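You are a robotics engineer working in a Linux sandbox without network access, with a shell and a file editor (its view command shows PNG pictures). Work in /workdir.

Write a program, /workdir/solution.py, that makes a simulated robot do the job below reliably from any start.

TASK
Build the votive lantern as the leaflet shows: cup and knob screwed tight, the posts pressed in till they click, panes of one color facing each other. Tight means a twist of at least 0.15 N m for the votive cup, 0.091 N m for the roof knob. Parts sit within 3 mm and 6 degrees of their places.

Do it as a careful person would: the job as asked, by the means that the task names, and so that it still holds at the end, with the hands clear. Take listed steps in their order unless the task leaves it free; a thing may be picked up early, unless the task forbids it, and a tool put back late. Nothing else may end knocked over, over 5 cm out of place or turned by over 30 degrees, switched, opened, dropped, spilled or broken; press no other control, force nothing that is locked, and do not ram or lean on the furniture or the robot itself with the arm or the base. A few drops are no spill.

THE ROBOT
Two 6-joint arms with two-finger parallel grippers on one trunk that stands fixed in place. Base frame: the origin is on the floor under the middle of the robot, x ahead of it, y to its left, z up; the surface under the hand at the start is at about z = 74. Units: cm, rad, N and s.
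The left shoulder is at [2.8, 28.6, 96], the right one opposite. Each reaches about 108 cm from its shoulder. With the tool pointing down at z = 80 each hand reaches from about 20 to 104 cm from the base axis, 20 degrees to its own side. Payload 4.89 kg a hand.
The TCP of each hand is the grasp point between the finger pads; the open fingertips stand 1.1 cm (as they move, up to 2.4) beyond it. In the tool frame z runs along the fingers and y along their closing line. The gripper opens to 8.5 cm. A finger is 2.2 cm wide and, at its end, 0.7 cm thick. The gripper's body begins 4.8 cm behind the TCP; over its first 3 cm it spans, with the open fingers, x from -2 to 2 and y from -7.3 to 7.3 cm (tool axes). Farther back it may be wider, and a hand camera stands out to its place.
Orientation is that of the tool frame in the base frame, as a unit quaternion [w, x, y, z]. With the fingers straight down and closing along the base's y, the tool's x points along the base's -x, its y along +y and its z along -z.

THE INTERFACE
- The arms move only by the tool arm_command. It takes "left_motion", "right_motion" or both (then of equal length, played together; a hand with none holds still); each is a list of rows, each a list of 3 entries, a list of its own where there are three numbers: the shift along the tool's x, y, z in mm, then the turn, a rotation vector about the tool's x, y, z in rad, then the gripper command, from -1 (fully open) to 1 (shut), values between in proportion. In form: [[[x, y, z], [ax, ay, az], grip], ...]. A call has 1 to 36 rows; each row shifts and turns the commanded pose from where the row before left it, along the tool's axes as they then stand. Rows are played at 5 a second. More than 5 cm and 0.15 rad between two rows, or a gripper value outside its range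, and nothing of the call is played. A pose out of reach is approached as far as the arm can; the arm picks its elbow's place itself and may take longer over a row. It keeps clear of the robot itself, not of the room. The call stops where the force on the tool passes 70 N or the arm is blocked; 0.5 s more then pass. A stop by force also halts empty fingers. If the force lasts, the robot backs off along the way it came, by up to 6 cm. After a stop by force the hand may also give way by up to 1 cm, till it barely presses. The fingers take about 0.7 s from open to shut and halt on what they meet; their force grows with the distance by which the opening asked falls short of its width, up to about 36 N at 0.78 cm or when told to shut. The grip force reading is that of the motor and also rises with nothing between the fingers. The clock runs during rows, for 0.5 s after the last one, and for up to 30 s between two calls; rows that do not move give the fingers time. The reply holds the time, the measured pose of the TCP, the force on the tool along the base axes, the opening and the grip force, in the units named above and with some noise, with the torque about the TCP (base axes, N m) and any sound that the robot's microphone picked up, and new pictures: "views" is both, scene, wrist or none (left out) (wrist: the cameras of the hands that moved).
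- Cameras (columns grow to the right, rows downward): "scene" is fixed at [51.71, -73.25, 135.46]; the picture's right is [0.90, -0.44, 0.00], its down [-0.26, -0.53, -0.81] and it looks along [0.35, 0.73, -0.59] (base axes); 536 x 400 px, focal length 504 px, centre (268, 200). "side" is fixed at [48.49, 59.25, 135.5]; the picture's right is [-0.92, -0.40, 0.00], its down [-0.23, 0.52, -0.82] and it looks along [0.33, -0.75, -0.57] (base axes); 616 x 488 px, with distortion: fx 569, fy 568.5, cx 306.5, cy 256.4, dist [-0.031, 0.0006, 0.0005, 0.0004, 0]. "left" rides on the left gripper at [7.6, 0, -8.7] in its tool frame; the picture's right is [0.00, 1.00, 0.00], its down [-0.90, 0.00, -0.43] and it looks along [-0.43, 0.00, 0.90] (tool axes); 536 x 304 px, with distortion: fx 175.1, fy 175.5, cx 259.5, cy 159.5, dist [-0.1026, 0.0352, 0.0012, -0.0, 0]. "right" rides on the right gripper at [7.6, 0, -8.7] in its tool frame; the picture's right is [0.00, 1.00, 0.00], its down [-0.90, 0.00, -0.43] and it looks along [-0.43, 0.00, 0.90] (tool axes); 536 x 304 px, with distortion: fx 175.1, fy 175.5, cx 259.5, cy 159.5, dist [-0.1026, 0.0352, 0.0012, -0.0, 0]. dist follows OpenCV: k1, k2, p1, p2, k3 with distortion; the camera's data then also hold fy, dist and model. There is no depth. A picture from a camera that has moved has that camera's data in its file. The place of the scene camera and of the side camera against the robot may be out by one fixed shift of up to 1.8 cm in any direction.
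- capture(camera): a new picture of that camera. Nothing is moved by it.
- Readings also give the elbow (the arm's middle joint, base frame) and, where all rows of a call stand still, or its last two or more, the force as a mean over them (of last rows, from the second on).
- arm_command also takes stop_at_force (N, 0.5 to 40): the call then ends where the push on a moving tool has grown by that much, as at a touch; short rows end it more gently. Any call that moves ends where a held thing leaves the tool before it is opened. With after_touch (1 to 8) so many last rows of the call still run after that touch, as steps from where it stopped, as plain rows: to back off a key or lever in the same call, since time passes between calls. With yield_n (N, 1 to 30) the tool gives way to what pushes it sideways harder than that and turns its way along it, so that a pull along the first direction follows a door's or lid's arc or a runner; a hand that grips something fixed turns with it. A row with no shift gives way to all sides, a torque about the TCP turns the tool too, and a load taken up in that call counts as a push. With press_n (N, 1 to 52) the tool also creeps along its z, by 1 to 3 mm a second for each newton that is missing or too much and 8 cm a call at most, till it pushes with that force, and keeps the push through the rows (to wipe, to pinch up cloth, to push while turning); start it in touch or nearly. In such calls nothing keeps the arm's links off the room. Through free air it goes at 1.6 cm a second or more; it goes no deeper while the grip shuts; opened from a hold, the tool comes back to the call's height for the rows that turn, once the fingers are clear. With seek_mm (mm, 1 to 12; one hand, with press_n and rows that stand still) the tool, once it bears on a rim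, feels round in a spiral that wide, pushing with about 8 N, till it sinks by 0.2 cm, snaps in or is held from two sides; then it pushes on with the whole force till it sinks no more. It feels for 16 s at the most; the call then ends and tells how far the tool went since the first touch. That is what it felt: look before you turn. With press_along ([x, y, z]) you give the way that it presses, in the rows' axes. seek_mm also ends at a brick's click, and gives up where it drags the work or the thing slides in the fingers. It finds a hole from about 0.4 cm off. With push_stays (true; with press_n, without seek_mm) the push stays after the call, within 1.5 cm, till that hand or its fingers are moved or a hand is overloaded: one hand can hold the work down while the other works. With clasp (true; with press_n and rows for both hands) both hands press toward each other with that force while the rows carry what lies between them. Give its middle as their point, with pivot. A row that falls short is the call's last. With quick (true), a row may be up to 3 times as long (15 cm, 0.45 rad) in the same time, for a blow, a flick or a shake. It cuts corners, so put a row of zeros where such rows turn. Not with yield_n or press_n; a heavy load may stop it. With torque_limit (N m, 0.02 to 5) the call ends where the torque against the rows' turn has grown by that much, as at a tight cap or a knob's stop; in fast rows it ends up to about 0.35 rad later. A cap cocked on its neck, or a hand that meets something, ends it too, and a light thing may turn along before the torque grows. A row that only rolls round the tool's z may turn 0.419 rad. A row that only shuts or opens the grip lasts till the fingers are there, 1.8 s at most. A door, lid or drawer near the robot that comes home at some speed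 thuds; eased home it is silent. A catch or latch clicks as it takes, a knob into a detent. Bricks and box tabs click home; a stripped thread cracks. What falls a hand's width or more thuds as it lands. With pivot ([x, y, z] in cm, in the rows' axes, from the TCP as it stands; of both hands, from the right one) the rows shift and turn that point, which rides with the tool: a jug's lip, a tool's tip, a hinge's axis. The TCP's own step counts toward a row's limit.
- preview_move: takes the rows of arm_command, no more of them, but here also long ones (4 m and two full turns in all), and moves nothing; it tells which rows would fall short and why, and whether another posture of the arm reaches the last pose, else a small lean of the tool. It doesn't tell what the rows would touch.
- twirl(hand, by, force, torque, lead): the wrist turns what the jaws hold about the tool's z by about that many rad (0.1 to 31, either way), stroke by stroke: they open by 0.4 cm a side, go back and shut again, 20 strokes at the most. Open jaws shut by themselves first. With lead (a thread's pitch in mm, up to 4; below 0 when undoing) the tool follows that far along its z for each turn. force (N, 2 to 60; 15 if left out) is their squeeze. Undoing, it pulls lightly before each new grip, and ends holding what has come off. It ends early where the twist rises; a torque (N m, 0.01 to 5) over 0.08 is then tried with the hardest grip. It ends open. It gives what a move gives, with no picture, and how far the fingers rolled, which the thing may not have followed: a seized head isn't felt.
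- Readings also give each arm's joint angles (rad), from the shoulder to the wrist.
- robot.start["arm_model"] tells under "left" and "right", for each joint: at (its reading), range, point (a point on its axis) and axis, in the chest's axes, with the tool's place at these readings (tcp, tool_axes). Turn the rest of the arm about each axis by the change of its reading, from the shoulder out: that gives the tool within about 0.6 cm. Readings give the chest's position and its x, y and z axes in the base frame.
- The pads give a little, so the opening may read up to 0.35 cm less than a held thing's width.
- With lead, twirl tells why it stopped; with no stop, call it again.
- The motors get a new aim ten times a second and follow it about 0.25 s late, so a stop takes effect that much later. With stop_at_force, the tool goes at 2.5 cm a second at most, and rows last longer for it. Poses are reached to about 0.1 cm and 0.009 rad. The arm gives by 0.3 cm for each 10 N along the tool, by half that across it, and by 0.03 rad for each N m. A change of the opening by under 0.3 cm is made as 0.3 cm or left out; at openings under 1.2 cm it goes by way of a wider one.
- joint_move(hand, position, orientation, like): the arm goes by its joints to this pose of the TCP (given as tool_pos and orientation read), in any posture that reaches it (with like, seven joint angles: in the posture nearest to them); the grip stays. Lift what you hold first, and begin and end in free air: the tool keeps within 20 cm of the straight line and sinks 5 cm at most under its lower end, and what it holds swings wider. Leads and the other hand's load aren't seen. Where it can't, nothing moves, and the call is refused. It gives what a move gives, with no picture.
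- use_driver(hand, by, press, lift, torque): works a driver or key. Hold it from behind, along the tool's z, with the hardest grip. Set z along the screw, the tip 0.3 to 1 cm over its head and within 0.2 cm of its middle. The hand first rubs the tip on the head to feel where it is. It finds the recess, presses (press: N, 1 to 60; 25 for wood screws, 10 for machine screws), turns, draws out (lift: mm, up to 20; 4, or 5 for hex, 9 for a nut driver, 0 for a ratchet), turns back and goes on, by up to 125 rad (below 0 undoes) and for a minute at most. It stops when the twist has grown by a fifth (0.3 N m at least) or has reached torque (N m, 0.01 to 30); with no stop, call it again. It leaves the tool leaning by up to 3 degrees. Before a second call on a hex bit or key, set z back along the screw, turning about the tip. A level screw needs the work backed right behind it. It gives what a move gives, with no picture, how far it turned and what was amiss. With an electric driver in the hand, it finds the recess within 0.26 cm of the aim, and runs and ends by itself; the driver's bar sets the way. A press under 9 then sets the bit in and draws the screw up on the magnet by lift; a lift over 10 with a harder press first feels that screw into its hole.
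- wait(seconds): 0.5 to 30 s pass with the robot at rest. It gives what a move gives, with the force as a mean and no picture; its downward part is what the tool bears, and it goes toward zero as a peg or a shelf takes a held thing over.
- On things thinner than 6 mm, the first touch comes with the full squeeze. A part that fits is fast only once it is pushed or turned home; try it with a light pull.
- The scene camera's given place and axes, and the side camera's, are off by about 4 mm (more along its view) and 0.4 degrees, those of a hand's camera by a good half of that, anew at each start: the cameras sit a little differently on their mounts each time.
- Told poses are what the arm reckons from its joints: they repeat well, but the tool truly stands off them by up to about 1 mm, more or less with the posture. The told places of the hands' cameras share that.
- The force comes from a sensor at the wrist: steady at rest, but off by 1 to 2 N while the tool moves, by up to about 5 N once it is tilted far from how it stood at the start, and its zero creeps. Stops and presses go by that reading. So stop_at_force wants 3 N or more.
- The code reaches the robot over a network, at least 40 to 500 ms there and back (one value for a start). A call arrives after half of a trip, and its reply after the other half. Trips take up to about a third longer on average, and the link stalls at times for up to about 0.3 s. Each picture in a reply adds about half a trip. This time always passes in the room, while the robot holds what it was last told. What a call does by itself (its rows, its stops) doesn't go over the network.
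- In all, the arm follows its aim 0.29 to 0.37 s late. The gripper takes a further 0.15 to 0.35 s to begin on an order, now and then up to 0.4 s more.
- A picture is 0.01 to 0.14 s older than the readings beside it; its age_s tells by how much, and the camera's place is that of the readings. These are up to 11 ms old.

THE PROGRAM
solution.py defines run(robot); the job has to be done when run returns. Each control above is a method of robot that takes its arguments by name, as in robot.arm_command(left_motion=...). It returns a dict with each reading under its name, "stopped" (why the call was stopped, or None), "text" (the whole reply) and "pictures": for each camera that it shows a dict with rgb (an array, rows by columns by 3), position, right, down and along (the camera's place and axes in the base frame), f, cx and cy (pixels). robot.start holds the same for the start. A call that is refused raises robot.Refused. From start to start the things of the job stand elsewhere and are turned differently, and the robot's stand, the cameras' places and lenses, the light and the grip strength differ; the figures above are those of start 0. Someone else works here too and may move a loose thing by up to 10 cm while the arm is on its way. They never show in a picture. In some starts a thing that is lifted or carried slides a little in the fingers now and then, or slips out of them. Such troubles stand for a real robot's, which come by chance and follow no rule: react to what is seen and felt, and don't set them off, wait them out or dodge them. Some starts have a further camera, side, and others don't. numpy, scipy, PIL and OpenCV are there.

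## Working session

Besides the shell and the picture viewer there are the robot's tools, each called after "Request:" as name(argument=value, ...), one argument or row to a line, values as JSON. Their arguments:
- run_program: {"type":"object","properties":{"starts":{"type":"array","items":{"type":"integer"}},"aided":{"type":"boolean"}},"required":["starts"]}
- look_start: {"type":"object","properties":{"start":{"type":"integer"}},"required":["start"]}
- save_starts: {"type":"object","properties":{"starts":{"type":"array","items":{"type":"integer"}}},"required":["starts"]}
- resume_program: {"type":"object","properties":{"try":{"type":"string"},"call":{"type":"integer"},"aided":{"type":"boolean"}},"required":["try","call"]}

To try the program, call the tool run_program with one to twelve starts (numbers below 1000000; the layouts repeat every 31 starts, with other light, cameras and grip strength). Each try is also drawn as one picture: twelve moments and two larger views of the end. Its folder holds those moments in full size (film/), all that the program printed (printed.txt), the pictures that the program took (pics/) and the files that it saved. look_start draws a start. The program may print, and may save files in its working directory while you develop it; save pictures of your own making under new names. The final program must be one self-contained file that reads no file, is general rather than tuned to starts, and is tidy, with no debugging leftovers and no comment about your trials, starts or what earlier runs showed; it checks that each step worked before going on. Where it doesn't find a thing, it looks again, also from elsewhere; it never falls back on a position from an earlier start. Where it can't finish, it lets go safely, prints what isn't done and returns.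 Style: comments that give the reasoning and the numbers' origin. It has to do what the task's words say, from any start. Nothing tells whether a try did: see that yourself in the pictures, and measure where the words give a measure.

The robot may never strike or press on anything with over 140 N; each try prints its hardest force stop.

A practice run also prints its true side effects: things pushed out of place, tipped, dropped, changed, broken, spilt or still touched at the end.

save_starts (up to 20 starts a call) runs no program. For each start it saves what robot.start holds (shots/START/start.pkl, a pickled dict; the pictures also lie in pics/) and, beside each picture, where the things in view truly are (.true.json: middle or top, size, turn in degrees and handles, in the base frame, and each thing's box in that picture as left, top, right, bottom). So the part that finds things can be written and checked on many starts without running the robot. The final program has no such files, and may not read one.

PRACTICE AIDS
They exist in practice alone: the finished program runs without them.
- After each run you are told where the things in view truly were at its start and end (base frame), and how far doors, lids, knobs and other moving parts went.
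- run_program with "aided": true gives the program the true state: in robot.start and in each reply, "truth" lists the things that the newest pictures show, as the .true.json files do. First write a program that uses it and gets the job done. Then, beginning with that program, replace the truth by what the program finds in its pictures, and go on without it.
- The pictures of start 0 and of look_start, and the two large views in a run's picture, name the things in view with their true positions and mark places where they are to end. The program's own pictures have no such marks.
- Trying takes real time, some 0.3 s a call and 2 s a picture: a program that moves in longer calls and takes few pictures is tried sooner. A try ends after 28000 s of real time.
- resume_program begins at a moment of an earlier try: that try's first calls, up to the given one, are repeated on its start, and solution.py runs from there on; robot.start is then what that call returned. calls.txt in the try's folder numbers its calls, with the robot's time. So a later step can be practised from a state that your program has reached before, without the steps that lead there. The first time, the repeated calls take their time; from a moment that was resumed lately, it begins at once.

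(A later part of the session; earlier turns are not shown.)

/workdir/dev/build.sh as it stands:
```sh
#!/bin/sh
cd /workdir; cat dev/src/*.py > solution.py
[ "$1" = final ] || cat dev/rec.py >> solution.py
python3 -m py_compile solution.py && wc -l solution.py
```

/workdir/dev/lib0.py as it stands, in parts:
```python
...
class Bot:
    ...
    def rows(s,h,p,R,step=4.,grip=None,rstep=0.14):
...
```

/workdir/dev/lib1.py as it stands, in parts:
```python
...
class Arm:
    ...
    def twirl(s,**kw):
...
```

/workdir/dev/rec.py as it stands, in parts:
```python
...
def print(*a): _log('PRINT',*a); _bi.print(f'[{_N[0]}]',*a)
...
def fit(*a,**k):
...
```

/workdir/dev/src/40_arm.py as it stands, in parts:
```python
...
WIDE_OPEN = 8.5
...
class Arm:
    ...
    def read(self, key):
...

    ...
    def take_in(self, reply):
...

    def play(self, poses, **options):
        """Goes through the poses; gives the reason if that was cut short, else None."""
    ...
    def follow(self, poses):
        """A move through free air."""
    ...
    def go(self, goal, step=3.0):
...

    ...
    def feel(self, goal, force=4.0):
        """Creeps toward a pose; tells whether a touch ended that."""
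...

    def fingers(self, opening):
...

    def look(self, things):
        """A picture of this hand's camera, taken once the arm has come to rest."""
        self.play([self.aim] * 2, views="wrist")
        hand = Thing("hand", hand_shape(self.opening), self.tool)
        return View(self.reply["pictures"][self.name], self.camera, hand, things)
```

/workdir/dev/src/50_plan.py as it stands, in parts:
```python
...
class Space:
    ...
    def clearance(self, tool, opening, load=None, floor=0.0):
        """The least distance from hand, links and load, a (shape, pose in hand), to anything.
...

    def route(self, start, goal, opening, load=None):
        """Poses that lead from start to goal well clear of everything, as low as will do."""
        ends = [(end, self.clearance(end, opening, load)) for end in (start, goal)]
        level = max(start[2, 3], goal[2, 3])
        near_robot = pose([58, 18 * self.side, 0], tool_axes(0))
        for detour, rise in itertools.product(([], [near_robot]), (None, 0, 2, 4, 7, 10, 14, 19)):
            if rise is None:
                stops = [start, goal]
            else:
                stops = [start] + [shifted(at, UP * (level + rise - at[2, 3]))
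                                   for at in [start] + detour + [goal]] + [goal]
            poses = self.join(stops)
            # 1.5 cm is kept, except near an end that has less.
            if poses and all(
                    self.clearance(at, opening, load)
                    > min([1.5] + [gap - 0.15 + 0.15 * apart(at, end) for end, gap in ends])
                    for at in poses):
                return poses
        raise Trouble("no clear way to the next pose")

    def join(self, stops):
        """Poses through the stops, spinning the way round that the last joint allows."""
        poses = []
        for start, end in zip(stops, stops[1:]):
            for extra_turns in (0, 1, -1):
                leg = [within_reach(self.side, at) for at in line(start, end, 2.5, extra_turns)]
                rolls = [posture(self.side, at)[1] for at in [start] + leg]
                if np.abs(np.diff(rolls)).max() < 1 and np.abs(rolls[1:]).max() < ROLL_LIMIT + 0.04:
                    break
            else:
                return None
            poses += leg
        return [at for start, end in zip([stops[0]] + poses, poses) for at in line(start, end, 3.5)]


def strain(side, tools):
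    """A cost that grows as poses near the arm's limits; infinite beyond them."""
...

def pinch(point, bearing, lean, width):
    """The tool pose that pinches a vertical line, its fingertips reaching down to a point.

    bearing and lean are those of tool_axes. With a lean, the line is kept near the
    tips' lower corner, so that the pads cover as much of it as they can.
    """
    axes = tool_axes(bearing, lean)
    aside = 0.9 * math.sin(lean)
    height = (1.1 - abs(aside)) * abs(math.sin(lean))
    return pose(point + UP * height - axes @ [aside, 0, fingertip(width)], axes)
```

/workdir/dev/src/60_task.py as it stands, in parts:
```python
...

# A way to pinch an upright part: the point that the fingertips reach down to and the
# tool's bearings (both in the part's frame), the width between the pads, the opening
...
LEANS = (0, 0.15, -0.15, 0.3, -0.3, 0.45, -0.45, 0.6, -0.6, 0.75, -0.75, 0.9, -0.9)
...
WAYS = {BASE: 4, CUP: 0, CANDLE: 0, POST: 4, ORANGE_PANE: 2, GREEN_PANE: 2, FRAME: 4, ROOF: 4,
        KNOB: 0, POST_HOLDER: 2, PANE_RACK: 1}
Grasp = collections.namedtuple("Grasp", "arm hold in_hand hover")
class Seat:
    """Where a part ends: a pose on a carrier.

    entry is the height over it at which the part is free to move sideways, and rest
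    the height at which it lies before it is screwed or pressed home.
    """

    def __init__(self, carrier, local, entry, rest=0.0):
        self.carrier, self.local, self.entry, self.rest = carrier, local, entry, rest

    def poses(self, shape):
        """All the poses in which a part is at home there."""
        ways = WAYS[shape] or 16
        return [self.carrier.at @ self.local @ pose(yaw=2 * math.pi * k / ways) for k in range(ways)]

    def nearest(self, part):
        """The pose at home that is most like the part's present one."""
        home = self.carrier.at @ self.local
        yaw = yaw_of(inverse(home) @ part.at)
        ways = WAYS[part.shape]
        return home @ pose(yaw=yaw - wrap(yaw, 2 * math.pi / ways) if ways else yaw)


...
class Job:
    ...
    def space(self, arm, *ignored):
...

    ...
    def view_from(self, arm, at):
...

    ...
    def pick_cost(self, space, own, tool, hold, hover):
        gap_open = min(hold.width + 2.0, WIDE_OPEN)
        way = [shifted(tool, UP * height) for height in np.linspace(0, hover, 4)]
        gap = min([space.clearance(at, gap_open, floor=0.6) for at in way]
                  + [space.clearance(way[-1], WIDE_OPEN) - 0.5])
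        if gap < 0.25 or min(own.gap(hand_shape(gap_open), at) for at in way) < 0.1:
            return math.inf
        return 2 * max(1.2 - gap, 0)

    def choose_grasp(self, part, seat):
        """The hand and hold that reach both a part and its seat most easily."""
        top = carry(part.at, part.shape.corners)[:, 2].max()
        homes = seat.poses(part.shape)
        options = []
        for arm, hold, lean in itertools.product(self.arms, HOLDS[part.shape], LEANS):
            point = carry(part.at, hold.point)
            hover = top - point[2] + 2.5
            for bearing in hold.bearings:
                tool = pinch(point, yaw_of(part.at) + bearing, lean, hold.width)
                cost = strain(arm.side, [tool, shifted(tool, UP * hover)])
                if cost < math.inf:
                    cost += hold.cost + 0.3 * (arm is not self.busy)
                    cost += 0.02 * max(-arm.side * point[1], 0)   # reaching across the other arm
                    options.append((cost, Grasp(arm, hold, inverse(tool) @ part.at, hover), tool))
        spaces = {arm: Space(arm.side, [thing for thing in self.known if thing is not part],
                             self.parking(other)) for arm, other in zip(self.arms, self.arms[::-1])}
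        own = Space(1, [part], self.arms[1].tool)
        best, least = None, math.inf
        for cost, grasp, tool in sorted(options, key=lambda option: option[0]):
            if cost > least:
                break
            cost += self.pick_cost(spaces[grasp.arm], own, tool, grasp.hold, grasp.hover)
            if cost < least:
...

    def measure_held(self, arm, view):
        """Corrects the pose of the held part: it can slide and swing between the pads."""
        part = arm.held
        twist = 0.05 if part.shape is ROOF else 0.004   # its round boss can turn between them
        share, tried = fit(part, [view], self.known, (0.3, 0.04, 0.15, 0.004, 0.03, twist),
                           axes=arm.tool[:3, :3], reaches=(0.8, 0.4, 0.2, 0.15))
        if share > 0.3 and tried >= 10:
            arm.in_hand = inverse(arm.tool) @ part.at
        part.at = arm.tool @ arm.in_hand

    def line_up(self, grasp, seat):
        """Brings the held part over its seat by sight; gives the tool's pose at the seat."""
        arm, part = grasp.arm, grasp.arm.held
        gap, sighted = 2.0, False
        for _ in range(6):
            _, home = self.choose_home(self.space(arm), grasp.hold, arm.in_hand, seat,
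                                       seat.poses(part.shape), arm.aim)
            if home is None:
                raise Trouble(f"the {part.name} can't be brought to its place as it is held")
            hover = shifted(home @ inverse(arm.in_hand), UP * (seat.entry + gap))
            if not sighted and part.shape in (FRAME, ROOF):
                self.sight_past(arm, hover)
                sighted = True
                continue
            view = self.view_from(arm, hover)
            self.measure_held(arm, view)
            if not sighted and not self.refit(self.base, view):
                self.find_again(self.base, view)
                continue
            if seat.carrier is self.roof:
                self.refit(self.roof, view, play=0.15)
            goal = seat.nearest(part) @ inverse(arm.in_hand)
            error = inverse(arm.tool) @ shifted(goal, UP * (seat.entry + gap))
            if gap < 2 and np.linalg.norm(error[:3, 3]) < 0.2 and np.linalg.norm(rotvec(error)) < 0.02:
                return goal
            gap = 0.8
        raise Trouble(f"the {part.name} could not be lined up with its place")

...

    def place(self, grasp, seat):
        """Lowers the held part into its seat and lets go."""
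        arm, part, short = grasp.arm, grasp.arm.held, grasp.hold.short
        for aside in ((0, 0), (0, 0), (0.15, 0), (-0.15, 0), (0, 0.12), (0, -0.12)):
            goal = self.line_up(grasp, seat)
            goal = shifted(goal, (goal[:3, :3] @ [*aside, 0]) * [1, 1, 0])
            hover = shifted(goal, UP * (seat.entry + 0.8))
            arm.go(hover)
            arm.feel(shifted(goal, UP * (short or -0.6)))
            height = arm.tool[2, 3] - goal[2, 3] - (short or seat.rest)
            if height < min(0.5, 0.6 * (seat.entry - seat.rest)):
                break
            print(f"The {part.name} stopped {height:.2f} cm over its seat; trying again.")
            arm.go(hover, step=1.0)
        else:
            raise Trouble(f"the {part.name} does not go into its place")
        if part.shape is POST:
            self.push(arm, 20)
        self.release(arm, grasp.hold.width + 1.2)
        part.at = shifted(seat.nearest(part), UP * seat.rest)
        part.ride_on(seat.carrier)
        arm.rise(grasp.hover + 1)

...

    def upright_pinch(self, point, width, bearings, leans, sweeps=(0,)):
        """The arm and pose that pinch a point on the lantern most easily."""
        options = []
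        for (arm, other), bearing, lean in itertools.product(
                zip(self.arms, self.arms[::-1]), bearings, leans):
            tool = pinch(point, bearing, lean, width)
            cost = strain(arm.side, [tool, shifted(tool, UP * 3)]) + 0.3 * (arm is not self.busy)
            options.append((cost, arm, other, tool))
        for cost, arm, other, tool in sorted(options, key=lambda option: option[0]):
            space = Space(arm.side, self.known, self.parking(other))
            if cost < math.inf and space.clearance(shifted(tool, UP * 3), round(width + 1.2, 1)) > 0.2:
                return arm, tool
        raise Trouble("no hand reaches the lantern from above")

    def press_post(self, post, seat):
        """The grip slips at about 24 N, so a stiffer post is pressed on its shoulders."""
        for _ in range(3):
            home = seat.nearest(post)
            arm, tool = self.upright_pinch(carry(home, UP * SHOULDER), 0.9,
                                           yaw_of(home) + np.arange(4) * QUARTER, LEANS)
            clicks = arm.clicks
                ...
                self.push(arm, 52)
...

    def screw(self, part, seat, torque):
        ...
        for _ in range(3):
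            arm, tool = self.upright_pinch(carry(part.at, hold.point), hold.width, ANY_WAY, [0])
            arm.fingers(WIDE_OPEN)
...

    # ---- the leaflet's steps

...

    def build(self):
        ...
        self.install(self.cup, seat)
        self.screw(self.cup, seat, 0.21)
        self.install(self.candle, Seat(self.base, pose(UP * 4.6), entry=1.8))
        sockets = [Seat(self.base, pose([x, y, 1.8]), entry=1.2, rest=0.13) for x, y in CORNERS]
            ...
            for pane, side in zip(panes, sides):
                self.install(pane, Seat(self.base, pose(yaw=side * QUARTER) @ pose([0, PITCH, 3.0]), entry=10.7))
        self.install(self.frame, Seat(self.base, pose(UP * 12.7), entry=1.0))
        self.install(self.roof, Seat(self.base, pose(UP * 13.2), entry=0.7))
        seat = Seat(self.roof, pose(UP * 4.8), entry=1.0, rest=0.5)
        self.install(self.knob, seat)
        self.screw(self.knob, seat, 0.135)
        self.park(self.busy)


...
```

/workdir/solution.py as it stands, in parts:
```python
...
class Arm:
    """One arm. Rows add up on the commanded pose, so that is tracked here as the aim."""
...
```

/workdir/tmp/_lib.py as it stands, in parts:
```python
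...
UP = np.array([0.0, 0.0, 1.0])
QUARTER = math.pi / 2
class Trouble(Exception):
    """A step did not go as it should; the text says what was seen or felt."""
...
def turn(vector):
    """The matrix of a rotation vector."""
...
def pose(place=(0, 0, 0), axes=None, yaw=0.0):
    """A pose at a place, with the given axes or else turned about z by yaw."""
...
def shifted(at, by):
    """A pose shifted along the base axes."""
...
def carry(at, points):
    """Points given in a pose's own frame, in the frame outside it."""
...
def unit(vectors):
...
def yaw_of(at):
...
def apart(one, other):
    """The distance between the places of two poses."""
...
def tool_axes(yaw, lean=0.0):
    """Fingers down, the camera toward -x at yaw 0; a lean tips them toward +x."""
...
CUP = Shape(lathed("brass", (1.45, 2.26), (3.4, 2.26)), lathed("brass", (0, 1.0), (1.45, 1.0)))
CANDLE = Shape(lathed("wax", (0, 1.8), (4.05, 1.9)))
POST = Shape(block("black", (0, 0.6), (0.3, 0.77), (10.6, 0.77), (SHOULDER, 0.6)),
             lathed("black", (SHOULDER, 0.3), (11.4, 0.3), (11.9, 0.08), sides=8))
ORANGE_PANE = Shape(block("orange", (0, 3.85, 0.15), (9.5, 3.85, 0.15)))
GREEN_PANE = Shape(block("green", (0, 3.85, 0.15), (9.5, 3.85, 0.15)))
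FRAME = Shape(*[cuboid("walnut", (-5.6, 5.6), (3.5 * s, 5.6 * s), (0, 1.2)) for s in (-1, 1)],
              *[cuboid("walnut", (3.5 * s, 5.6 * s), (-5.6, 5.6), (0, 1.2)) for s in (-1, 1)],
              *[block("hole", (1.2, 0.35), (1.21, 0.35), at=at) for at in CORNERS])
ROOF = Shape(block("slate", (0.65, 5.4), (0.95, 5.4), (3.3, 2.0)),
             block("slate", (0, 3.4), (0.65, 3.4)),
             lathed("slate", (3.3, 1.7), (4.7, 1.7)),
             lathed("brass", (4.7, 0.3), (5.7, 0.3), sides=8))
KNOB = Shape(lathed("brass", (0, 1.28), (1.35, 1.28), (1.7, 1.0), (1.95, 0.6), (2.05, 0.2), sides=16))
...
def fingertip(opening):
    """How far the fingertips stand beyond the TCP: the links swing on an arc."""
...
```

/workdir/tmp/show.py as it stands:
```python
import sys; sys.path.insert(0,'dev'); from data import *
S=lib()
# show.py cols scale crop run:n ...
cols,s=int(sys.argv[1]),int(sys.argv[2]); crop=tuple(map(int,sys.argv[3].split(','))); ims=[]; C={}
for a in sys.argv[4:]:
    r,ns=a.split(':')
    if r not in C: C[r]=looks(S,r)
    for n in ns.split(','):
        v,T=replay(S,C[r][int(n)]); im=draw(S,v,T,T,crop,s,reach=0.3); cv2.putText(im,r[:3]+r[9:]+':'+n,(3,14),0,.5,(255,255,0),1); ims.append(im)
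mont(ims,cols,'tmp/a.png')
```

```bash
cd /workdir && python3 - <<'EOF'
import re
def sub(f,a,b,c=1):
    s=open(f).read(); assert s.count(a)>=1,(f,a); open(f,'w').write(s.replace(a,b) if c==0 else s.replace(a,b,c))
def between(f,a,b,new):
    s=open(f).read(); i=s.index(a); j=s.index(b,i) if b else len(s); open(f,'w').write(s[:i]+new+s[j:])
open('dev/ed.py','w').write('''def sub(f,a,b):
    f='/workdir/dev/src/'+f if '/' not in f else f
    s=open(f).read(); assert s.count(a)==1,(f,a,s.count(a)); open(f,'w').write(s.replace(a,b))
def between(f,a,b,new):
    f='/workdir/dev/src/'+f if '/' not in f else f
    s=open(f).read(); i=s.index(a); j=s.index(b,i) if b else len(s); open(f,'w').write(s[:i]+new+s[j:])
''')
P='dev/src/50_plan.py'; T='dev/src/60_task.py'; A='dev/src/40_arm.py'
between(P,'    def route(','    def join(','''    def route(self, start, goal, opening, load=None):
        """Poses that lead from start to goal well clear of everything, as low as will do."""
        ends = [(end, self.clearance(end, opening, load)) for end in (start, goal)]
        level = max(start[2, 3], goal[2, 3])
        near_robot = pose([58, 18 * self.side, 0], tool_axes(0))
        for margin, detour, rise in itertools.product(
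                (1.5, 0.6, 0.2), ([], [near_robot]), (None, 0, 2, 4, 7, 10, 14, 19)):
            if rise is None:
                stops = [start, goal]
            else:
                stops = [start] + [shifted(at, UP * (level + rise - at[2, 3]))
                                   for at in [start] + detour + [goal]] + [goal]
            poses = self.join(stops)
            # The margin is kept, except near an end that has less.
            if poses and all(
                    self.clearance(at, opening, load)
                    > min([margin] + [gap - 0.15 + 0.1 * margin * apart(at, end) for end, gap in ends])
                    for at in poses):
                return poses
        raise Trouble("no clear way to the next pose")

''')
between(P,'def pinch(',None,'''def pinch(point, closing, lean, width):
    """The tool pose that pinches a vertical line, its fingertips reaching down to a point.

    The fingers close along the given direction and lean about it. With a lean, the line
    is kept near the tips' lower corner, so that the pads cover as much of it as they can.
    """
    ahead = unit(np.cross(closing, UP))
    axes = np.array([-ahead, closing, np.cross(closing, ahead)]).T @ turn([0, -lean, 0])
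    aside = 0.9 * math.sin(lean)
    height = (1.1 - abs(aside)) * abs(math.sin(lean))
    return pose(point + UP * height - axes @ [aside, 0, fingertip(width)], axes)


''')
between(T,'# A way to pinch','LEANS =','''# A way to pinch a part: the point between the pads and the closing lines (both in the
# part's frame), how far under that point the fingertips reach, the width between the
# pads, the opening asked, how far short of its seat the part must be let go, and a cost.
Hold = collections.namedtuple("Hold", "centre closings sink width asked short cost", defaults=(0, 0, 0))
ANY_WAY = np.array([[math.cos(k * math.pi / 12), math.sin(k * math.pi / 12), 0] for k in range(24)])
ALONG_X, ALONG_Y, SQUARELY = ANY_WAY[::12], ANY_WAY[6::12], ANY_WAY[::6]
PANE_HOLDS = [Hold((0, 0, 8.5), ALONG_Y, 1.5, 0.3),
              # By its edges, a pane is reached farther off, but the fingers meet the posts.
              Hold((0, 0, 9.0), ALONG_X, 0.8, 7.6, asked=7.3, short=2.8, cost=5)]
HOLDS = {
    CUP: [Hold((0, 0, 2.4), ANY_WAY, 1.4, 4.5)],
    CANDLE: [Hold((0, 0, 3.3), ANY_WAY, 1.1, 3.8, asked=3.45)],   # wax gets half the squeeze
    POST: [Hold((0, 0, 8.5), SQUARELY, 1.4, 1.6)],
    ORANGE_PANE: PANE_HOLDS,
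    GREEN_PANE: PANE_HOLDS,
    FRAME: [Hold(4.55 * way + 0.6 * UP, [way, -way], 0.4, 2.1) for way in SQUARELY],
    ROOF: [Hold((0, 0, 4.2), ANY_WAY, 0.75, 3.4)],
    KNOB: [Hold((0, 0, 1.4), ANY_WAY, 1.15, 2.55)]}
''')
sub(T,'ways = WAYS[shape] or 16','ways = WAYS[shape] or len(ANY_WAY)')
between(T,'        top = carry(part.at, part.shape.corners)[:, 2].max()','        spaces = {','''        heights = carry(part.at, part.shape.corners)[:, 2]
        homes = seat.poses(part.shape)
        options = []
        for arm, hold, lean in itertools.product(self.arms, HOLDS[part.shape], LEANS):
            point = carry(part.at, hold.centre)
            point[2] = max(point[2] - hold.sink, heights.min() + min(0.2, np.ptp(heights) / 8))
            hover = heights.max() - point[2] + 2.5
            for closing in hold.closings @ part.at[:3, :3].T:
                if abs(closing[2]) > 0.45:
                    continue
                tool = pinch(point, closing, lean, hold.width)
                cost = strain(arm.side, [tool, shifted(tool, UP * hover)])
                if cost < math.inf:
                    cost += hold.cost + 0.3 * (arm is not self.busy) + 10 * abs(closing[2])
                    cost += 0.02 * max(-arm.side * point[1], 0)   # reaching across the other arm
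                    options.append((cost, Grasp(arm, hold, inverse(tool) @ part.at, hover), tool))
''')
sub(T,'''                  + [space.clearance(way[-1], WIDE_OPEN) - 0.5])''','''                  + [space.clearance(shifted(way[-1], UP * k), WIDE_OPEN) - 0.5 for k in (0, 4, 8)])''')
between(T,'    def measure_held(','    def line_up(','''    def measure_held(self, arm, view, least=0.0):
        """Corrects the pose of the held part, which can slide and swing between the pads.

        A shift of its foot by less than least cm is put down to the picture's errors.
        """
        part = arm.held
        before = part.at
        twist = 0.05 if part.shape is ROOF else 0.004   # its round boss can turn between them
        share, tried = fit(part, [view], self.known, (0.3, 0.04, 0.15, 0.004, 0.03, twist),
                           axes=arm.tool[:3, :3], reaches=(0.8, 0.4, 0.2, 0.15))
        if share > 0.3 and tried >= 10 and apart(before, part.at) > least:
            arm.in_hand = inverse(arm.tool) @ part.at
        part.at = arm.tool @ arm.in_hand

''')
sub(T,'def line_up(self, grasp, seat):','def line_up(self, grasp, seat, least):')
sub(T,'''            view = self.view_from(arm, hover)
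            self.measure_held(arm, view)''','''            view = self.view_from(arm, hover)
            self.measure_held(arm, view, least)''')
between(T,'    def place(','        if part.shape is POST:','''    def lower(self, grasp, seat, goal):
        """Lowers the held part by touch; gives how high over its seat it came to rest.

        Where it catches, it gives way to the push from the side, and moves off
        the rim that it bears on, which the torque at the wrist locates.
        """
        arm, part, short = grasp.arm, grasp.arm.held, grasp.hold.short
        arm.go(shifted(goal, UP * (seat.entry + 0.8)))
        zero = arm.wrench()
        for _ in range(7):
            arm.feel(shifted(goal, UP * (short or -0.8)), force=7)
            height = arm.tool[2, 3] - goal[2, 3] - (short or seat.rest)
            if height < seat.tolerance:
                break
            arm.play([shifted(arm.aim, -UP * 0.3)])
            force, torque = arm.wrench() - zero
            torque = 100 * torque - np.cross((part.at - arm.tool)[:3, 3], force)
            contact = np.cross(UP, torque) / max(force[2], 4)
            aside = np.clip(0.03 * force, -0.12, 0.12) * [1, 1, 0]
            if seat.rim and np.linalg.norm(contact) > 0.8:
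                aside -= 0.06 * unit(contact)
            goal = shifted(goal, aside)
            arm.go(shifted(goal, UP * (arm.tool[2, 3] - goal[2, 3] + 0.3)))
            if np.linalg.norm(aside) < 0.03 and force[2] > 3:
                break
        return height

    def place(self, grasp, seat):
        """Brings the held part into its seat and lets go."""
        arm, part = grasp.arm, grasp.arm.held
        least = 0 if part.shape in (FRAME, ROOF) else 0.35
        for aside in ((0, 0), (0, 0), (0.15, 0), (-0.15, 0), (0, 0.12), (0, -0.12)):
            goal = self.line_up(grasp, seat, least)
            goal = shifted(goal, (goal[:3, :3] @ [*aside, 0]) * [1, 1, 0])
            height = self.lower(grasp, seat, goal)
            if height < seat.tolerance:
                break
            print(f"The {part.name} stopped {height:.2f} cm over its seat; trying again.")
            arm.rise(goal[2, 3] + seat.entry + 1.2 - arm.aim[2, 3])
            least = 0
        else:
            raise Trouble(f"the {part.name} does not go into its place")
''')
between(T,'    entry is the height over it','    def poses(','''    entry is the height over it at which the part is free to move sideways, and rest
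    the height at which it lies before it is screwed or pressed home. rim tells that
    a part that is off the middle catches with its outer edge.
    """

    def __init__(self, carrier, local, entry, rest=0.0, rim=False):
        self.carrier, self.local, self.entry, self.rest, self.rim = carrier, local, entry, rest, rim
        self.tolerance = min(0.5, 0.6 * (entry - rest))

''')
sub(T,'entry=1.8))','entry=1.8, rim=True))'); sub(T,'entry=10.7))','entry=10.7, rim=True))'); sub(T,'entry=0.7))','entry=0.7, rim=True))')
between(T,'    def upright_pinch(','        for cost, arm, other, tool in','''    def upright_pinch(self, point, width, closings, leans):
        """The arm and pose that pinch a point on the lantern most easily."""
        options = []
        for (arm, other), closing, lean in itertools.product(
                zip(self.arms, self.arms[::-1]), closings, leans):
            tool = pinch(point, closing, lean, width)
            cost = strain(arm.side, [tool, shifted(tool, UP * 3)]) + 0.3 * (arm is not self.busy)
            options.append((cost, arm, other, tool))
''')
sub(T,'yaw_of(home) + np.arange(4) * QUARTER, LEANS)','SQUARELY @ home[:3, :3].T, LEANS)')
sub(T,'carry(part.at, hold.point), hold.width, ANY_WAY, [0])','carry(part.at, hold.centre) - UP * hold.sink,\n                                           hold.width, ANY_WAY, [0])')
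between(T,'''        for _ in range(6):
            arm.take_in(self.robot.twirl''','    # ---- the leaflet','''        start = arm.aim
        for _ in range(5):
            # Both threads have a pitch of 1 mm and run freely under 0.04 N m.
            arm.take_in(self.robot.twirl(hand=arm.name, by=15, force=20, torque=0.07, lead=1.0))
            arm.aim, arm.asked = arm.tool, arm.opening
            if arm.reply["stopped"]:
                break
        arm.follow(self.space(arm).join([arm.aim, shifted(start, -UP * seat.rest)]))
        self.tighten(arm, part, torque)
        part.at = seat.nearest(part)
        arm.fingers(WIDE_OPEN)
        arm.rise(5)

    def tighten(self, arm, part, torque):
        """Turns on in small steps till the wrist reads a third more than the torque asked."""
        zero = arm.wrench()
        arm.fingers(0)
        # A push of some 8 N keeps the loose base from turning along.
        arm.play([shifted(arm.aim, -UP * 0.4)])
        for _ in range(40):
            twist = (arm.wrench() - zero)[1, 2]
            if twist > 1.33 * torque:
                arm.play([shifted(arm.aim, UP * 0.4)])
                print(f"The {part.name} is tight: {twist:.2f} N m.")
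                return
            arm.play([arm.aim @ pose(yaw=0.05)])
        raise Trouble(f"the {part.name} did not come tight")

''')
sub(T,'seat, 0.21)','seat, 0.15)'); sub(T,'seat, 0.135)','seat, 0.091)')
sub(A,'''    def look(self''','''    def wrench(self):
        """The force and the torque on the tool at rest, as two rows."""
        self.play([self.aim] * 3)
        return np.array([self.read("contact_force"), self.read("ft_torque")])

    def look(self''')
EOF
grep -n "_cg\|measure_held" dev/rec.py | cut -c1-80; sh dev/build.sh; export OMP_NUM_THREADS=1; python3 tmp/plan1.py 0 1 3 23 2>&1 | cut -c1-260
```

```text
52:_wrap(Job,'measure_held',_mh,lambda s,arm,*a,**k:arm.in_hand.copy())
54:def _cg(s,g,b,part,*a,**k):
57:_wrap(Job,'choose_grasp',_cg,lambda *a,**k:_tm.process_time())
1451 solution.py
0  cup:l0.00 can:r0.00 pos:r0.00 pos:r0.15 pos:l0.00 pos:l0.00 ora:r0.00 ora:r0.00 gre:r0.15 gre:r0.00 fra:r0.45 roo:r0.15 kno:l0.15 ['leaflet'] 15
1  cup:l0.00 can:l0.00 pos:l0.15 pos:l0.00 pos:l0.00 pos:l0.15 ora:r0.00 ora:r0.00 gre:r0.00 gre:r0.15E fra:l0.15 roo:r0.15 kno:r0.00 ['leaflet'] 16
3  cup:l0.00 can:r0.00 pos:l0.00 pos:l0.00 pos:l0.00 pos:l0.15 ora:r0.00 ora:r0.00 gre:r0.00 gre:r0.00 fra:l0.00 roo:r0.15 kno:r0.15 ['leaflet'] 13
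23  cup:r0.00 can:r0.00 pos:r0.15 pos:l0.15 pos:l0.00 pos:l0.00 ora:r0.30 ora:r0.30E gre:r0.00 gre:r0.45E fra:l0.00 roo:l0.60 kno:l0.15 ['leaflet'] 16
```

Request:
run_program(
  starts=[4,0,5,7,12,23],
  aided=true,
)

```text
start 4: the program ran to its end; ended at 599 s after 226 calls; force stops 0; side effects: none; picture: runs/015_start4/film.png
truly, at the start (base frame, cm): lantern base middle [76.2, 5.4, 76.0], turned -80.0 degrees; votive candle middle [59.9, 8.1, 76.1], turned 138.0 degrees; orange glass pane middle [80.2, -18.7, 79.3], turned -109.0 degrees; green glass pane middle [84.4, -20.1, 79.3], turned -109.0 degrees; orange glass pane middle [88.5, -21.6, 79.3], turned -109.0 degrees; green glass pane middle [92.7, -23.0, 79.3], turned -109.0 degrees; lantern top frame middle [93.0, 13.5, 74.6], turned -100.0 degrees; lantern roof middle [92.3, -5.1, 76.8], turned 8.0 degrees; votive cup middle [63.8, -5.1, 75.7], turned 97.0 degrees; lantern post middle [68.7, 25.6, 80.5], turned 10.0 degrees; lantern post middle [73.6, 26.5, 80.5], turned 10.0 degrees; lantern post middle [78.6, 27.3, 80.5], turned 10.0 degrees; lantern post middle [83.5, 28.2, 80.5], turned 10.0 degrees; roof knob middle [98.5, 34.0, 75.0], turned 28.0 degrees; lantern post holder middle [76.1, 26.9, 75.2], turned 10.0 degrees
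truly, at the end (base frame, cm): lantern base middle [76.3, 5.3, 76.0], turned -80.0 degrees; votive candle middle [76.2, 5.3, 80.8], turned 133.0 degrees; orange glass pane middle [80.2, -18.7, 79.3], turned -109.0 degrees; green glass pane middle [84.4, -20.1, 79.3], turned -109.0 degrees; orange glass pane middle [88.5, -21.6, 79.3], turned -109.0 degrees; green glass pane middle [92.7, -23.0, 79.3], turned -109.0 degrees; lantern top frame middle [93.0, 13.5, 74.6], turned -100.0 degrees; lantern roof middle [92.3, -5.1, 76.8], turned 8.0 degrees; votive cup middle [76.3, 5.3, 78.7], turned 104.0 degrees; lantern post middle [81.3, 1.8, 81.8], turned 10.0 degrees; lantern post middle [79.8, 10.3, 81.8], turned 10.0 degrees; lantern post middle [72.8, 0.3, 81.8], turned 10.0 degrees; lantern post middle [71.0, 15.6, 77.2], turned 110.0 degrees; roof knob middle [98.5, 34.0, 75.0], turned 28.0 degrees; lantern post holder middle [69.6, 13.0, 75.2], turned 11.0 degrees; glass pane holder middle [86.4, -20.9, 75.1], turned -109.0 degrees
[79] The cup is tight: 0.21 N m.
[200] Trouble: the left hand was stopped: stopped in row 1 (left hand): the held thing left the tool; the commanded pose is now the measured one.
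[203] The post is not where it was; looking for it.
[226] Not done: the post was not found.

start 0: the program ran to its end; ended at 977 s after 350 calls; force stops 0; side effects: none; picture: runs/015_start0/film.png
truly, at the start (base frame, cm): lantern base middle [79.6, -5.2, 76.0], turned 177.0 degrees; votive candle middle [78.7, -18.8, 76.1], turned -48.0 degrees; orange glass pane middle [74.1, -37.8, 79.3], turned -63.0 degrees; green glass pane middle [78.0, -35.8, 79.3], turned -63.0 degrees; orange glass pane middle [81.9, -33.8, 79.3], turned -63.0 degrees; green glass pane middle [85.9, -31.8, 79.3], turned -63.0 degrees; lantern top frame middle [97.2, -2.6, 74.6], turned -85.0 degrees; lantern roof middle [94.9, -16.3, 76.8], turned -83.0 degrees; votive cup middle [83.2, 25.4, 75.7], turned 41.0 degrees; lantern post middle [72.8, 9.3, 80.5], turned 6.0 degrees; lantern post middle [77.8, 9.9, 80.5], turned 6.0 degrees; lantern post middle [82.7, 10.4, 80.5], turned 6.0 degrees; lantern post middle [87.7, 11.0, 80.5], turned 6.0 degrees; roof knob middle [91.3, 23.0, 75.0], turned -152.0 degrees; lantern post holder middle [80.3, 10.2, 75.2], turned 6.0 degrees
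truly, at the end (base frame, cm): lantern base middle [79.6, -5.2, 76.0], turned 177.0 degrees; votive candle middle [79.6, -5.3, 80.8], turned -51.0 degrees; orange glass pane middle [79.9, -1.0, 81.7], turned -3.0 degrees; green glass pane middle [75.4, -5.0, 81.7], turned -93.0 degrees; orange glass pane middle [79.4, -9.5, 81.7], turned -3.0 degrees; green glass pane middle [84.0, -5.5, 81.7], turned -93.0 degrees; lantern top frame middle [79.6, -5.2, 87.3], turned -93.0 degrees; lantern roof middle [79.6, -5.2, 90.1], turned -93.0 degrees; votive cup middle [79.6, -5.2, 78.7], turned 49.0 degrees; lantern post middle [84.1, -1.2, 81.8], turned -3.0 degrees; lantern post middle [83.7, -9.7, 81.8], turned -3.0 degrees; lantern post middle [75.6, -0.7, 81.8], turned -3.0 degrees; lantern post middle [75.1, -9.3, 81.8], turned -3.0 degrees; roof knob middle [79.6, -5.2, 93.0], turned -149.0 degrees
[65] The cup is tight: 0.20 N m.
[347] The knob is tight: 0.15 N m.
[350] The lantern is built.

start 5: the program ran to its end; ended at 1040 s after 345 calls; force stops 0; side effects: none; picture: runs/015_start5/film.png
truly, at the start (base frame, cm): lantern base middle [77.0, -4.0, 76.0], turned 23.0 degrees; votive candle middle [62.9, 3.2, 76.1], turned -34.0 degrees; orange glass pane middle [66.5, -20.5, 79.3], turned -122.0 degrees; green glass pane middle [70.2, -22.9, 79.3], turned -122.0 degrees; orange glass pane middle [74.0, -25.3, 79.3], turned -122.0 degrees; green glass pane middle [77.7, -27.6, 79.3], turned -122.0 degrees; lantern top frame middle [93.1, 7.1, 74.6], turned 91.0 degrees; lantern roof middle [93.9, -7.8, 76.8], turned -101.0 degrees; votive cup middle [93.2, 18.6, 75.7], turned -180.0 degrees; lantern post middle [67.6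, 17.0, 80.5], turned -17.0 degrees; lantern post middle [72.3, 15.5, 80.5], turned -17.0 degrees; lantern post middle [77.1, 14.1, 80.5], turned -17.0 degrees; lantern post middle [81.9, 12.7, 80.5], turned -17.0 degrees; roof knob middle [59.9, -9.1, 75.0], turned -145.0 degrees; glass pane holder middle [72.1, -24.1, 75.1], turned -122.0 degrees; lantern post holder middle [74.7, 14.8, 75.2], turned -17.0 degrees
truly, at the end (base frame, cm): lantern base middle [77.1, -4.0, 76.0], turned 22.0 degrees; votive candle middle [77.1, -4.0, 80.8], turned -27.0 degrees; orange glass pane middle [75.4, 0.0, 81.7], turned -158.0 degrees; green glass pane middle [73.1, -5.6, 81.7], turned -67.0 degrees; orange glass pane middle [78.7, -8.0, 81.7], turned -158.0 degrees; green glass pane middle [81.0, -2.3, 81.7], turned -68.0 degrees; lantern top frame middle [77.1, -4.1, 87.3], turned 112.0 degrees; lantern roof middle [77.1, -4.1, 90.1], turned -68.0 degrees; votive cup middle [77.1, -4.0, 78.7], turned -179.0 degrees; lantern post middle [82.7, -6.3, 81.8], turned 23.0 degrees; lantern post middle [79.4, 1.6, 81.8], turned 22.0 degrees; lantern post middle [74.7, -9.6, 81.8], turned 22.0 degrees; lantern post middle [71.5, -1.6, 81.8], turned 22.0 degrees; roof knob middle [77.1, -4.1, 93.0], turned -134.0 degrees
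[69] The cup is tight: 0.24 N m.
[342] The knob is tight: 0.15 N m.
[345] The lantern is built.

start 7: the program ran to its end; ended at 964 s after 347 calls; force stops 0; side effects: none; picture: runs/015_start7/film.png
truly, at the start (base frame, cm): lantern base middle [65.1, 0.9, 76.0], turned -53.0 degrees; votive candle middle [63.8, -18.5, 76.1], turned 118.0 degrees; orange glass pane middle [75.9, -29.5, 79.3], turned -103.0 degrees; green glass pane middle [80.2, -30.4, 79.3], turned -103.0 degrees; orange glass pane middle [84.5, -31.4, 79.3], turned -103.0 degrees; green glass pane middle [88.7, -32.4, 79.3], turned -103.0 degrees; lantern top frame middle [90.6, 2.7, 74.6], turned -59.0 degrees; lantern roof middle [87.5, -14.9, 76.8], turned -17.0 degrees; votive cup middle [72.5, 26.2, 75.7], turned 56.0 degrees; lantern post middle [79.1, 15.4, 80.5], turned 3.0 degrees; lantern post middle [84.1, 15.7, 80.5], turned 3.0 degrees; lantern post middle [89.1, 16.0, 80.5], turned 3.0 degrees; lantern post middle [94.1, 16.4, 80.5], turned 3.0 degrees; roof knob middle [78.6, 0.0, 75.0], turned -84.0 degrees; glass pane holder middle [82.3, -30.9, 75.1], turned -103.0 degrees; lantern post holder middle [86.6, 15.9, 75.2], turned 3.0 degrees
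truly, at the end (base frame, cm): lantern base middle [65.1, 0.9, 76.0], turned -53.0 degrees; votive candle middle [65.2, 0.8, 80.8], turned 124.0 degrees; orange glass pane middle [62.6, 4.3, 81.7], turned -143.0 degrees; green glass pane middle [61.8, -1.7, 81.7], turned -53.0 degrees; orange glass pane middle [67.8, -2.6, 81.7], turned -143.0 degrees; green glass pane middle [68.6, 3.4, 81.7], turned -53.0 degrees; lantern top frame middle [65.2, 0.8, 87.3], turned -53.0 degrees; lantern roof middle [65.2, 0.7, 90.1], turned -53.0 degrees; votive cup middle [65.1, 0.9, 78.7], turned 59.0 degrees; lantern post middle [71.2, 0.0, 81.8], turned 37.0 degrees; lantern post middle [66.0, 6.9, 81.8], turned 37.0 degrees; lantern post middle [64.3, -5.2, 81.8], turned 37.0 degrees; lantern post middle [59.1, 1.7, 81.8], turned 37.0 degrees; roof knob middle [65.2, 0.7, 93.0], turned -87.0 degrees
[79] The cup is tight: 0.20 N m.
[344] The knob is tight: 0.15 N m.
[347] The lantern is built.

start 12: the program ran to its end; ended at 919 s after 332 calls; force stops 0; side effects: none; picture: runs/015_start12/film.png
truly, at the start (base frame, cm): lantern base middle [75.3, -2.5, 76.0], turned 112.0 degrees; votive candle middle [60.5, -14.3, 76.1], turned -59.0 degrees; orange glass pane middle [83.1, -33.1, 79.3], turned -87.0 degrees; green glass pane middle [87.4, -32.8, 79.3], turned -87.0 degrees; orange glass pane middle [91.8, -32.5, 79.3], turned -87.0 degrees; green glass pane middle [96.2, -32.3, 79.3], turned -87.0 degrees; lantern top frame middle [91.0, -0.2, 74.6], turned -91.0 degrees; lantern roof middle [92.9, -18.8, 76.8], turned -100.0 degrees; votive cup middle [97.2, 19.7, 75.7], turned 69.0 degrees; lantern post middle [71.0, 12.2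, 80.5], turned -5.0 degrees; lantern post middle [76.0, 11.8, 80.5], turned -5.0 degrees; lantern post middle [81.0, 11.4, 80.5], turned -5.0 degrees; lantern post middle [85.9, 11.0, 80.5], turned -5.0 degrees; roof knob middle [78.7, 24.3, 75.0], turned 0.0 degrees; lantern post holder middle [78.5, 11.6, 75.2], turned -5.0 degrees; glass pane holder middle [89.6, -32.7, 75.1], turned -87.0 degrees
truly, at the end (base frame, cm): lantern base middle [75.3, -2.5, 76.0], turned 111.0 degrees; votive candle middle [75.3, -2.5, 80.8], turned -53.0 degrees; orange glass pane middle [73.7, 1.5, 81.7], turned -159.0 degrees; green glass pane middle [71.3, -4.1, 81.7], turned -69.0 degrees; orange glass pane middle [76.9, -6.5, 81.7], turned -159.0 degrees; green glass pane middle [79.3, -1.0, 81.7], turned -69.0 degrees; lantern top frame middle [75.3, -2.6, 87.3], turned -159.0 degrees; lantern roof middle [75.3, -2.6, 90.1], turned -69.0 degrees; votive cup middle [75.3, -2.5, 78.7], turned 70.0 degrees; lantern post middle [80.8, -5.0, 81.8], turned 21.0 degrees; lantern post middle [77.7, 3.0, 81.8], turned 21.0 degrees; lantern post middle [72.8, -8.1, 81.8], turned 21.0 degrees; lantern post middle [69.7, -0.1, 81.8], turned 21.0 degrees; roof knob middle [75.3, -2.6, 93.0], turned 9.0 degrees
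[71] The cup is tight: 0.20 N m.
[329] The knob is tight: 0.18 N m.
[332] The lantern is built.

start 23: the program ran to its end; ended at 934 s after 334 calls; force stops 0; side effects: none; picture: runs/015_start23/film.png
truly, at the start (base frame, cm): lantern base middle [84.0, -2.6, 76.0], turned -36.0 degrees; votive candle middle [65.8, 4.2, 76.1], turned 119.0 degrees; orange glass pane middle [90.0, -24.8, 79.3], turned -81.0 degrees; green glass pane middle [94.4, -24.0, 79.3], turned -81.0 degrees; orange glass pane middle [98.7, -23.3, 79.3], turned -81.0 degrees; green glass pane middle [103.0, -22.6, 79.3], turned -81.0 degrees; lantern top frame middle [91.1, 13.0, 74.6], turned -46.0 degrees; lantern roof middle [101.8, 2.2, 76.8], turned 25.0 degrees; votive cup middle [73.3, -13.6, 75.7], turned -109.0 degrees; lantern post middle [73.1, 15.8, 80.5], turned 39.0 degrees; lantern post middle [77.0, 18.9, 80.5], turned 39.0 degrees; lantern post middle [80.8, 22.1, 80.5], turned 39.0 degrees; lantern post middle [84.7, 25.3, 80.5], turned 39.0 degrees; roof knob middle [72.6, 1.5, 75.0], turned 66.0 degrees; lantern post holder middle [78.9, 20.5, 75.2], turned 39.0 degrees
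truly, at the end (base frame, cm): lantern base middle [83.9, -2.7, 76.0], turned -37.0 degrees; votive candle middle [84.0, -2.7, 80.8], turned 111.0 degrees; orange glass pane middle [80.5, -0.1, 81.7], turned -127.0 degrees; green glass pane middle [81.4, -6.1, 81.7], turned -37.0 degrees; orange glass pane middle [87.4, -5.3, 81.7], turned -127.0 degrees; green glass pane middle [86.6, 0.7, 81.7], turned -37.0 degrees; lantern top frame middle [83.9, -2.8, 87.3], turned -37.0 degrees; lantern roof middle [83.9, -2.8, 90.1], turned 54.0 degrees; votive cup middle [83.9, -2.7, 78.7], turned -107.0 degrees; lantern post middle [89.9, -1.8, 81.8], turned 53.0 degrees; lantern post middle [84.8, -8.7, 81.8], turned -37.0 degrees; lantern post middle [83.1, 3.3, 81.8], turned 53.0 degrees; lantern post middle [77.9, -3.5, 81.8], turned 53.0 degrees; roof knob middle [83.9, -2.8, 93.0], turned 68.0 degrees
[34] The cup is not where it was; looking for it.
[70] The cup is tight: 0.23 N m.
[173] The post stopped 1.18 cm over its seat; trying again.
[331] The knob is tight: 0.13 N m.
[334] The lantern is built.
```

```bash
cd /workdir && awk '/^\[1[7-9][0-9]|^\[20[0-9]/' runs/015_start4/trace.txt | cut -c1-210 | tail -n 22; sed -n 186,203p runs/015_start4/calls.txt | tr '\n' ';'
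```

```text
[193   523]   TRUTH new place lantern post holder [66.6, 12.4, 75.2] 10.0 0
[193   523]   held post q 0.23/56 shift [0. 0. 0.] rot [-0.  0. -0.] err [-1.2  -1.88  3.06] yaw 3.1 tilt 0.3/28
[193   523]   refit base q 0.76/278 moved [-0.01 -0.07] err [-0.01 -0.05 -0.  ] yaw 0.5 tilt 0.0/0
[194   524]     arm_c l [71.18, 8.42, 88.47] F [-3.6, -4.6, 22.6] T [0.17, -0.01, 0.09] op 1.71 []
[195   526]     arm_c l [71.27, 8.48, 88.47] F [-3.3, -4.4, 23.0] T [0.18, -0.01, 0.06] op 1.71 []
[195   526]   held post q 0.11/54 shift [0. 0. 0.] rot [-0.  0. -0.] err [-1.21 -2.02  2.94] yaw 3.7 tilt 0.3/30
[195   526]   refit base q 0.77/288 moved [0.   0.03] err [-0.01 -0.02 -0.  ] yaw 0.4 tilt 0.0/0
[196   528]     arm_c l [71.28, 8.38, 88.37] F [-4.3, -7.2, 27.6] T [0.14, -0.05, 0.05] op 1.77 []
[197   529]     arm_c l [71.28, 8.4, 88.32] F [-4.4, -6.6, 26.7] T [0.12, -0.06, 0.06] op 1.77 []
[197   529]   held post q 0.12/57 shift [0. 0. 0.] rot [-0.  0. -0.] err [-1.3  -2.11  2.89] yaw 3.6 tilt 0.4/32
[197   529]   refit base q 0.78/289 moved [ 0.   -0.01] err [-0.   -0.03 -0.  ] yaw 0.5 tilt 0.0/0
[198   531]     arm_c l [71.27, 8.42, 88.23] F [-6.1, -9.5, 31.0] T [0.06, -0.07, 0.04] op 1.77 []
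[199   532]     arm_c l [71.22, 8.41, 88.12] F [-5.7, -9.2, 29.4] T [0.11, -0.13, 0.03] op 1.8 []
[199   532]   held post q 0.12/58 shift [0. 0. 0.] rot [-0.  0. -0.] err [-1.35 -2.2   2.69] yaw 4.6 tilt 0.5/33
[199   532]   refit base q 0.80/282 moved [ 0.02 -0.01] err [ 0.02 -0.04 -0.  ] yaw 0.6 tilt 0.0/0
[200   534]     arm_c l [71.28, 9.01, 86.26] F [0.0, -0.3, -0.1] T [0.04, 0.0, 0.03] op 0.0 ['stopped in row 1 (left hand): the held thing left the tool; the commanded pose is now the measured one']
[200   534] PRINT Trouble: the left hand was stopped: stopped in row 1 (left hand): the held thing left the tool; the commanded pose is now the measured one.
[203   540]   TRUTH new place lantern post [71.0, 15.6, 77.2] 110.0 90
[203   540]   TRUTH new place lantern post holder [69.6, 13.0, 75.2] 11.0 0
[203   540] PRINT The post is not where it was; looking for it.
[203   540]   find post False [71.25  9.01 82.73] err [ 0.25 -6.59  5.53] yaw -9.7 tilt 0.5/90
[209   555]   find post False [71.25  9.01 82.73] err [ 0.25 -6.59  5.53] yaw -9.7 tilt 0.5/90
186 504.7 s arm_command;187 506.9 s arm_command;188 508.1 s arm_command;189 514.3 s arm_command;190 516.2 s arm_command;191 518.1 s arm_command;192 521.2 s arm_command;193 522.8 s arm_command;194 524.5 s arm_command;195 526.0 s arm_command;196 527.8 s arm_command;197 529.2 s arm_command;198 530.9 s arm_command;199 532.4 s arm_command;200 533.8 s arm_command;201 535.9 s arm_command;202 538.1 s arm_command;203 539.6 s arm_command;
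```

View /workdir/runs/015_start4/film.png

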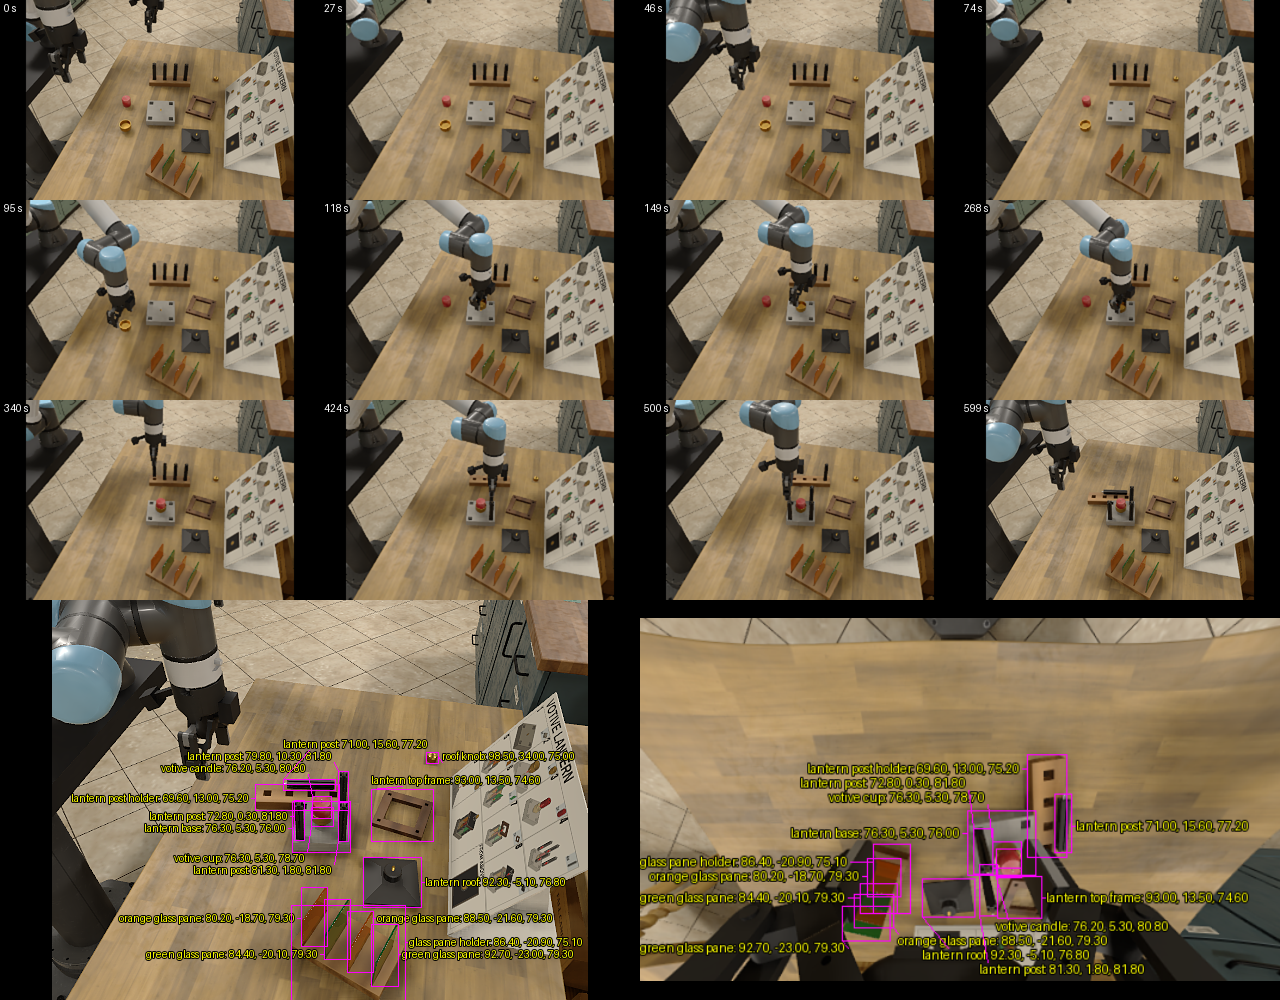

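```bash
cd /workdir && awk '/^\[18[0-9]|^\[19[0-3]/' runs/015_start4/trace.txt | cut -c1-210 | tail -n 14; export OMP_NUM_THREADS=1; python3 tmp/show.py 2 2 100,0,436,304 015_start4:186,193; ls runs/015_start4/pics | sed -n '30,50p' | tr '\n' ' '
```

```text
[180   491]     arm_c l [72.85, 0.33, 85.38] F [-1.7, 1.8, 20.1] T [0.06, 0.22, 0.03] op 1.61 ['heard: snap']
[183   498] GRASP post left [83.48 28.21 80.55] w 1.6 lean 0.00 spare 13.0 roll -0.2 cpu 0.0
[186   505]   TRUTH new place lantern post [72.8, 0.3, 81.8] 10.0 0
[186   505]   refit post holder q 0.86/209 moved [-0.01 -0.01] err [-0.01 -0.01 -0.  ] yaw 0.1 tilt 0.0/0
[186   505]   refit post q 0.86/80 moved [0.07 0.01] err [0.04 0.01 0.05] yaw 0.1 tilt 0.0/0
[193   523]   TRUTH new place lantern post holder [66.6, 12.4, 75.2] 10.0 0
[193   523]   held post q 0.23/56 shift [0. 0. 0.] rot [-0.  0. -0.] err [-1.2  -1.88  3.06] yaw 3.1 tilt 0.3/28
[193   523]   refit base q 0.76/278 moved [-0.01 -0.07] err [-0.01 -0.05 -0.  ] yaw 0.5 tilt 0.0/0
034_right.png 039_left.json 039_left.png 042_left.json 042_left.png 045_left.json 045_left.png 048_left.json 048_left.png 057_left.json 057_left.png 059_left.json 059_left.png 083_left.json 083_left.png 109_left.json 109_left.png 117_left.json 117_left.png 119_left.json 119_left.png 
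```

```bash
cd /workdir && cat > dev/exp/lift.py <<'EOF'

def run(robot):
    np.set_printoptions(precision=2,suppress=True)
    arm=Arm(robot,'left'); arm.asked=0
    def tr():
        r=robot.capture(camera='side' if 'side' in robot.start.get('pictures',{}) else 'left'); print(arm.read('tool_pos'),arm.read('contact_force'),arm.read('ft_torque'),arm.opening,[(t['name'][-6:],t['centre'],t['tilt']) for t in r['truth'] if 'post' in t['name'] and t['centre'][1]>14])
    tr()
    for i in range(3): arm.rise(1.5); tr()
    for i in range(3): arm.go(shifted(arm.aim,[-1.5,-2.5,0])); tr()
EOF
cat dev/src/*.py dev/exp/lift.py > solution.py; sed -n 186,193p runs/015_start4/calls.txt | tr '\n' ';'; grep -n "^\[19[12]" runs/015_start4/trace.txt
```

```text
186 504.7 s arm_command;187 506.9 s arm_command;188 508.1 s arm_command;189 514.3 s arm_command;190 516.2 s arm_command;191 518.1 s arm_command;192 521.2 s arm_command;193 522.8 s arm_command;
```

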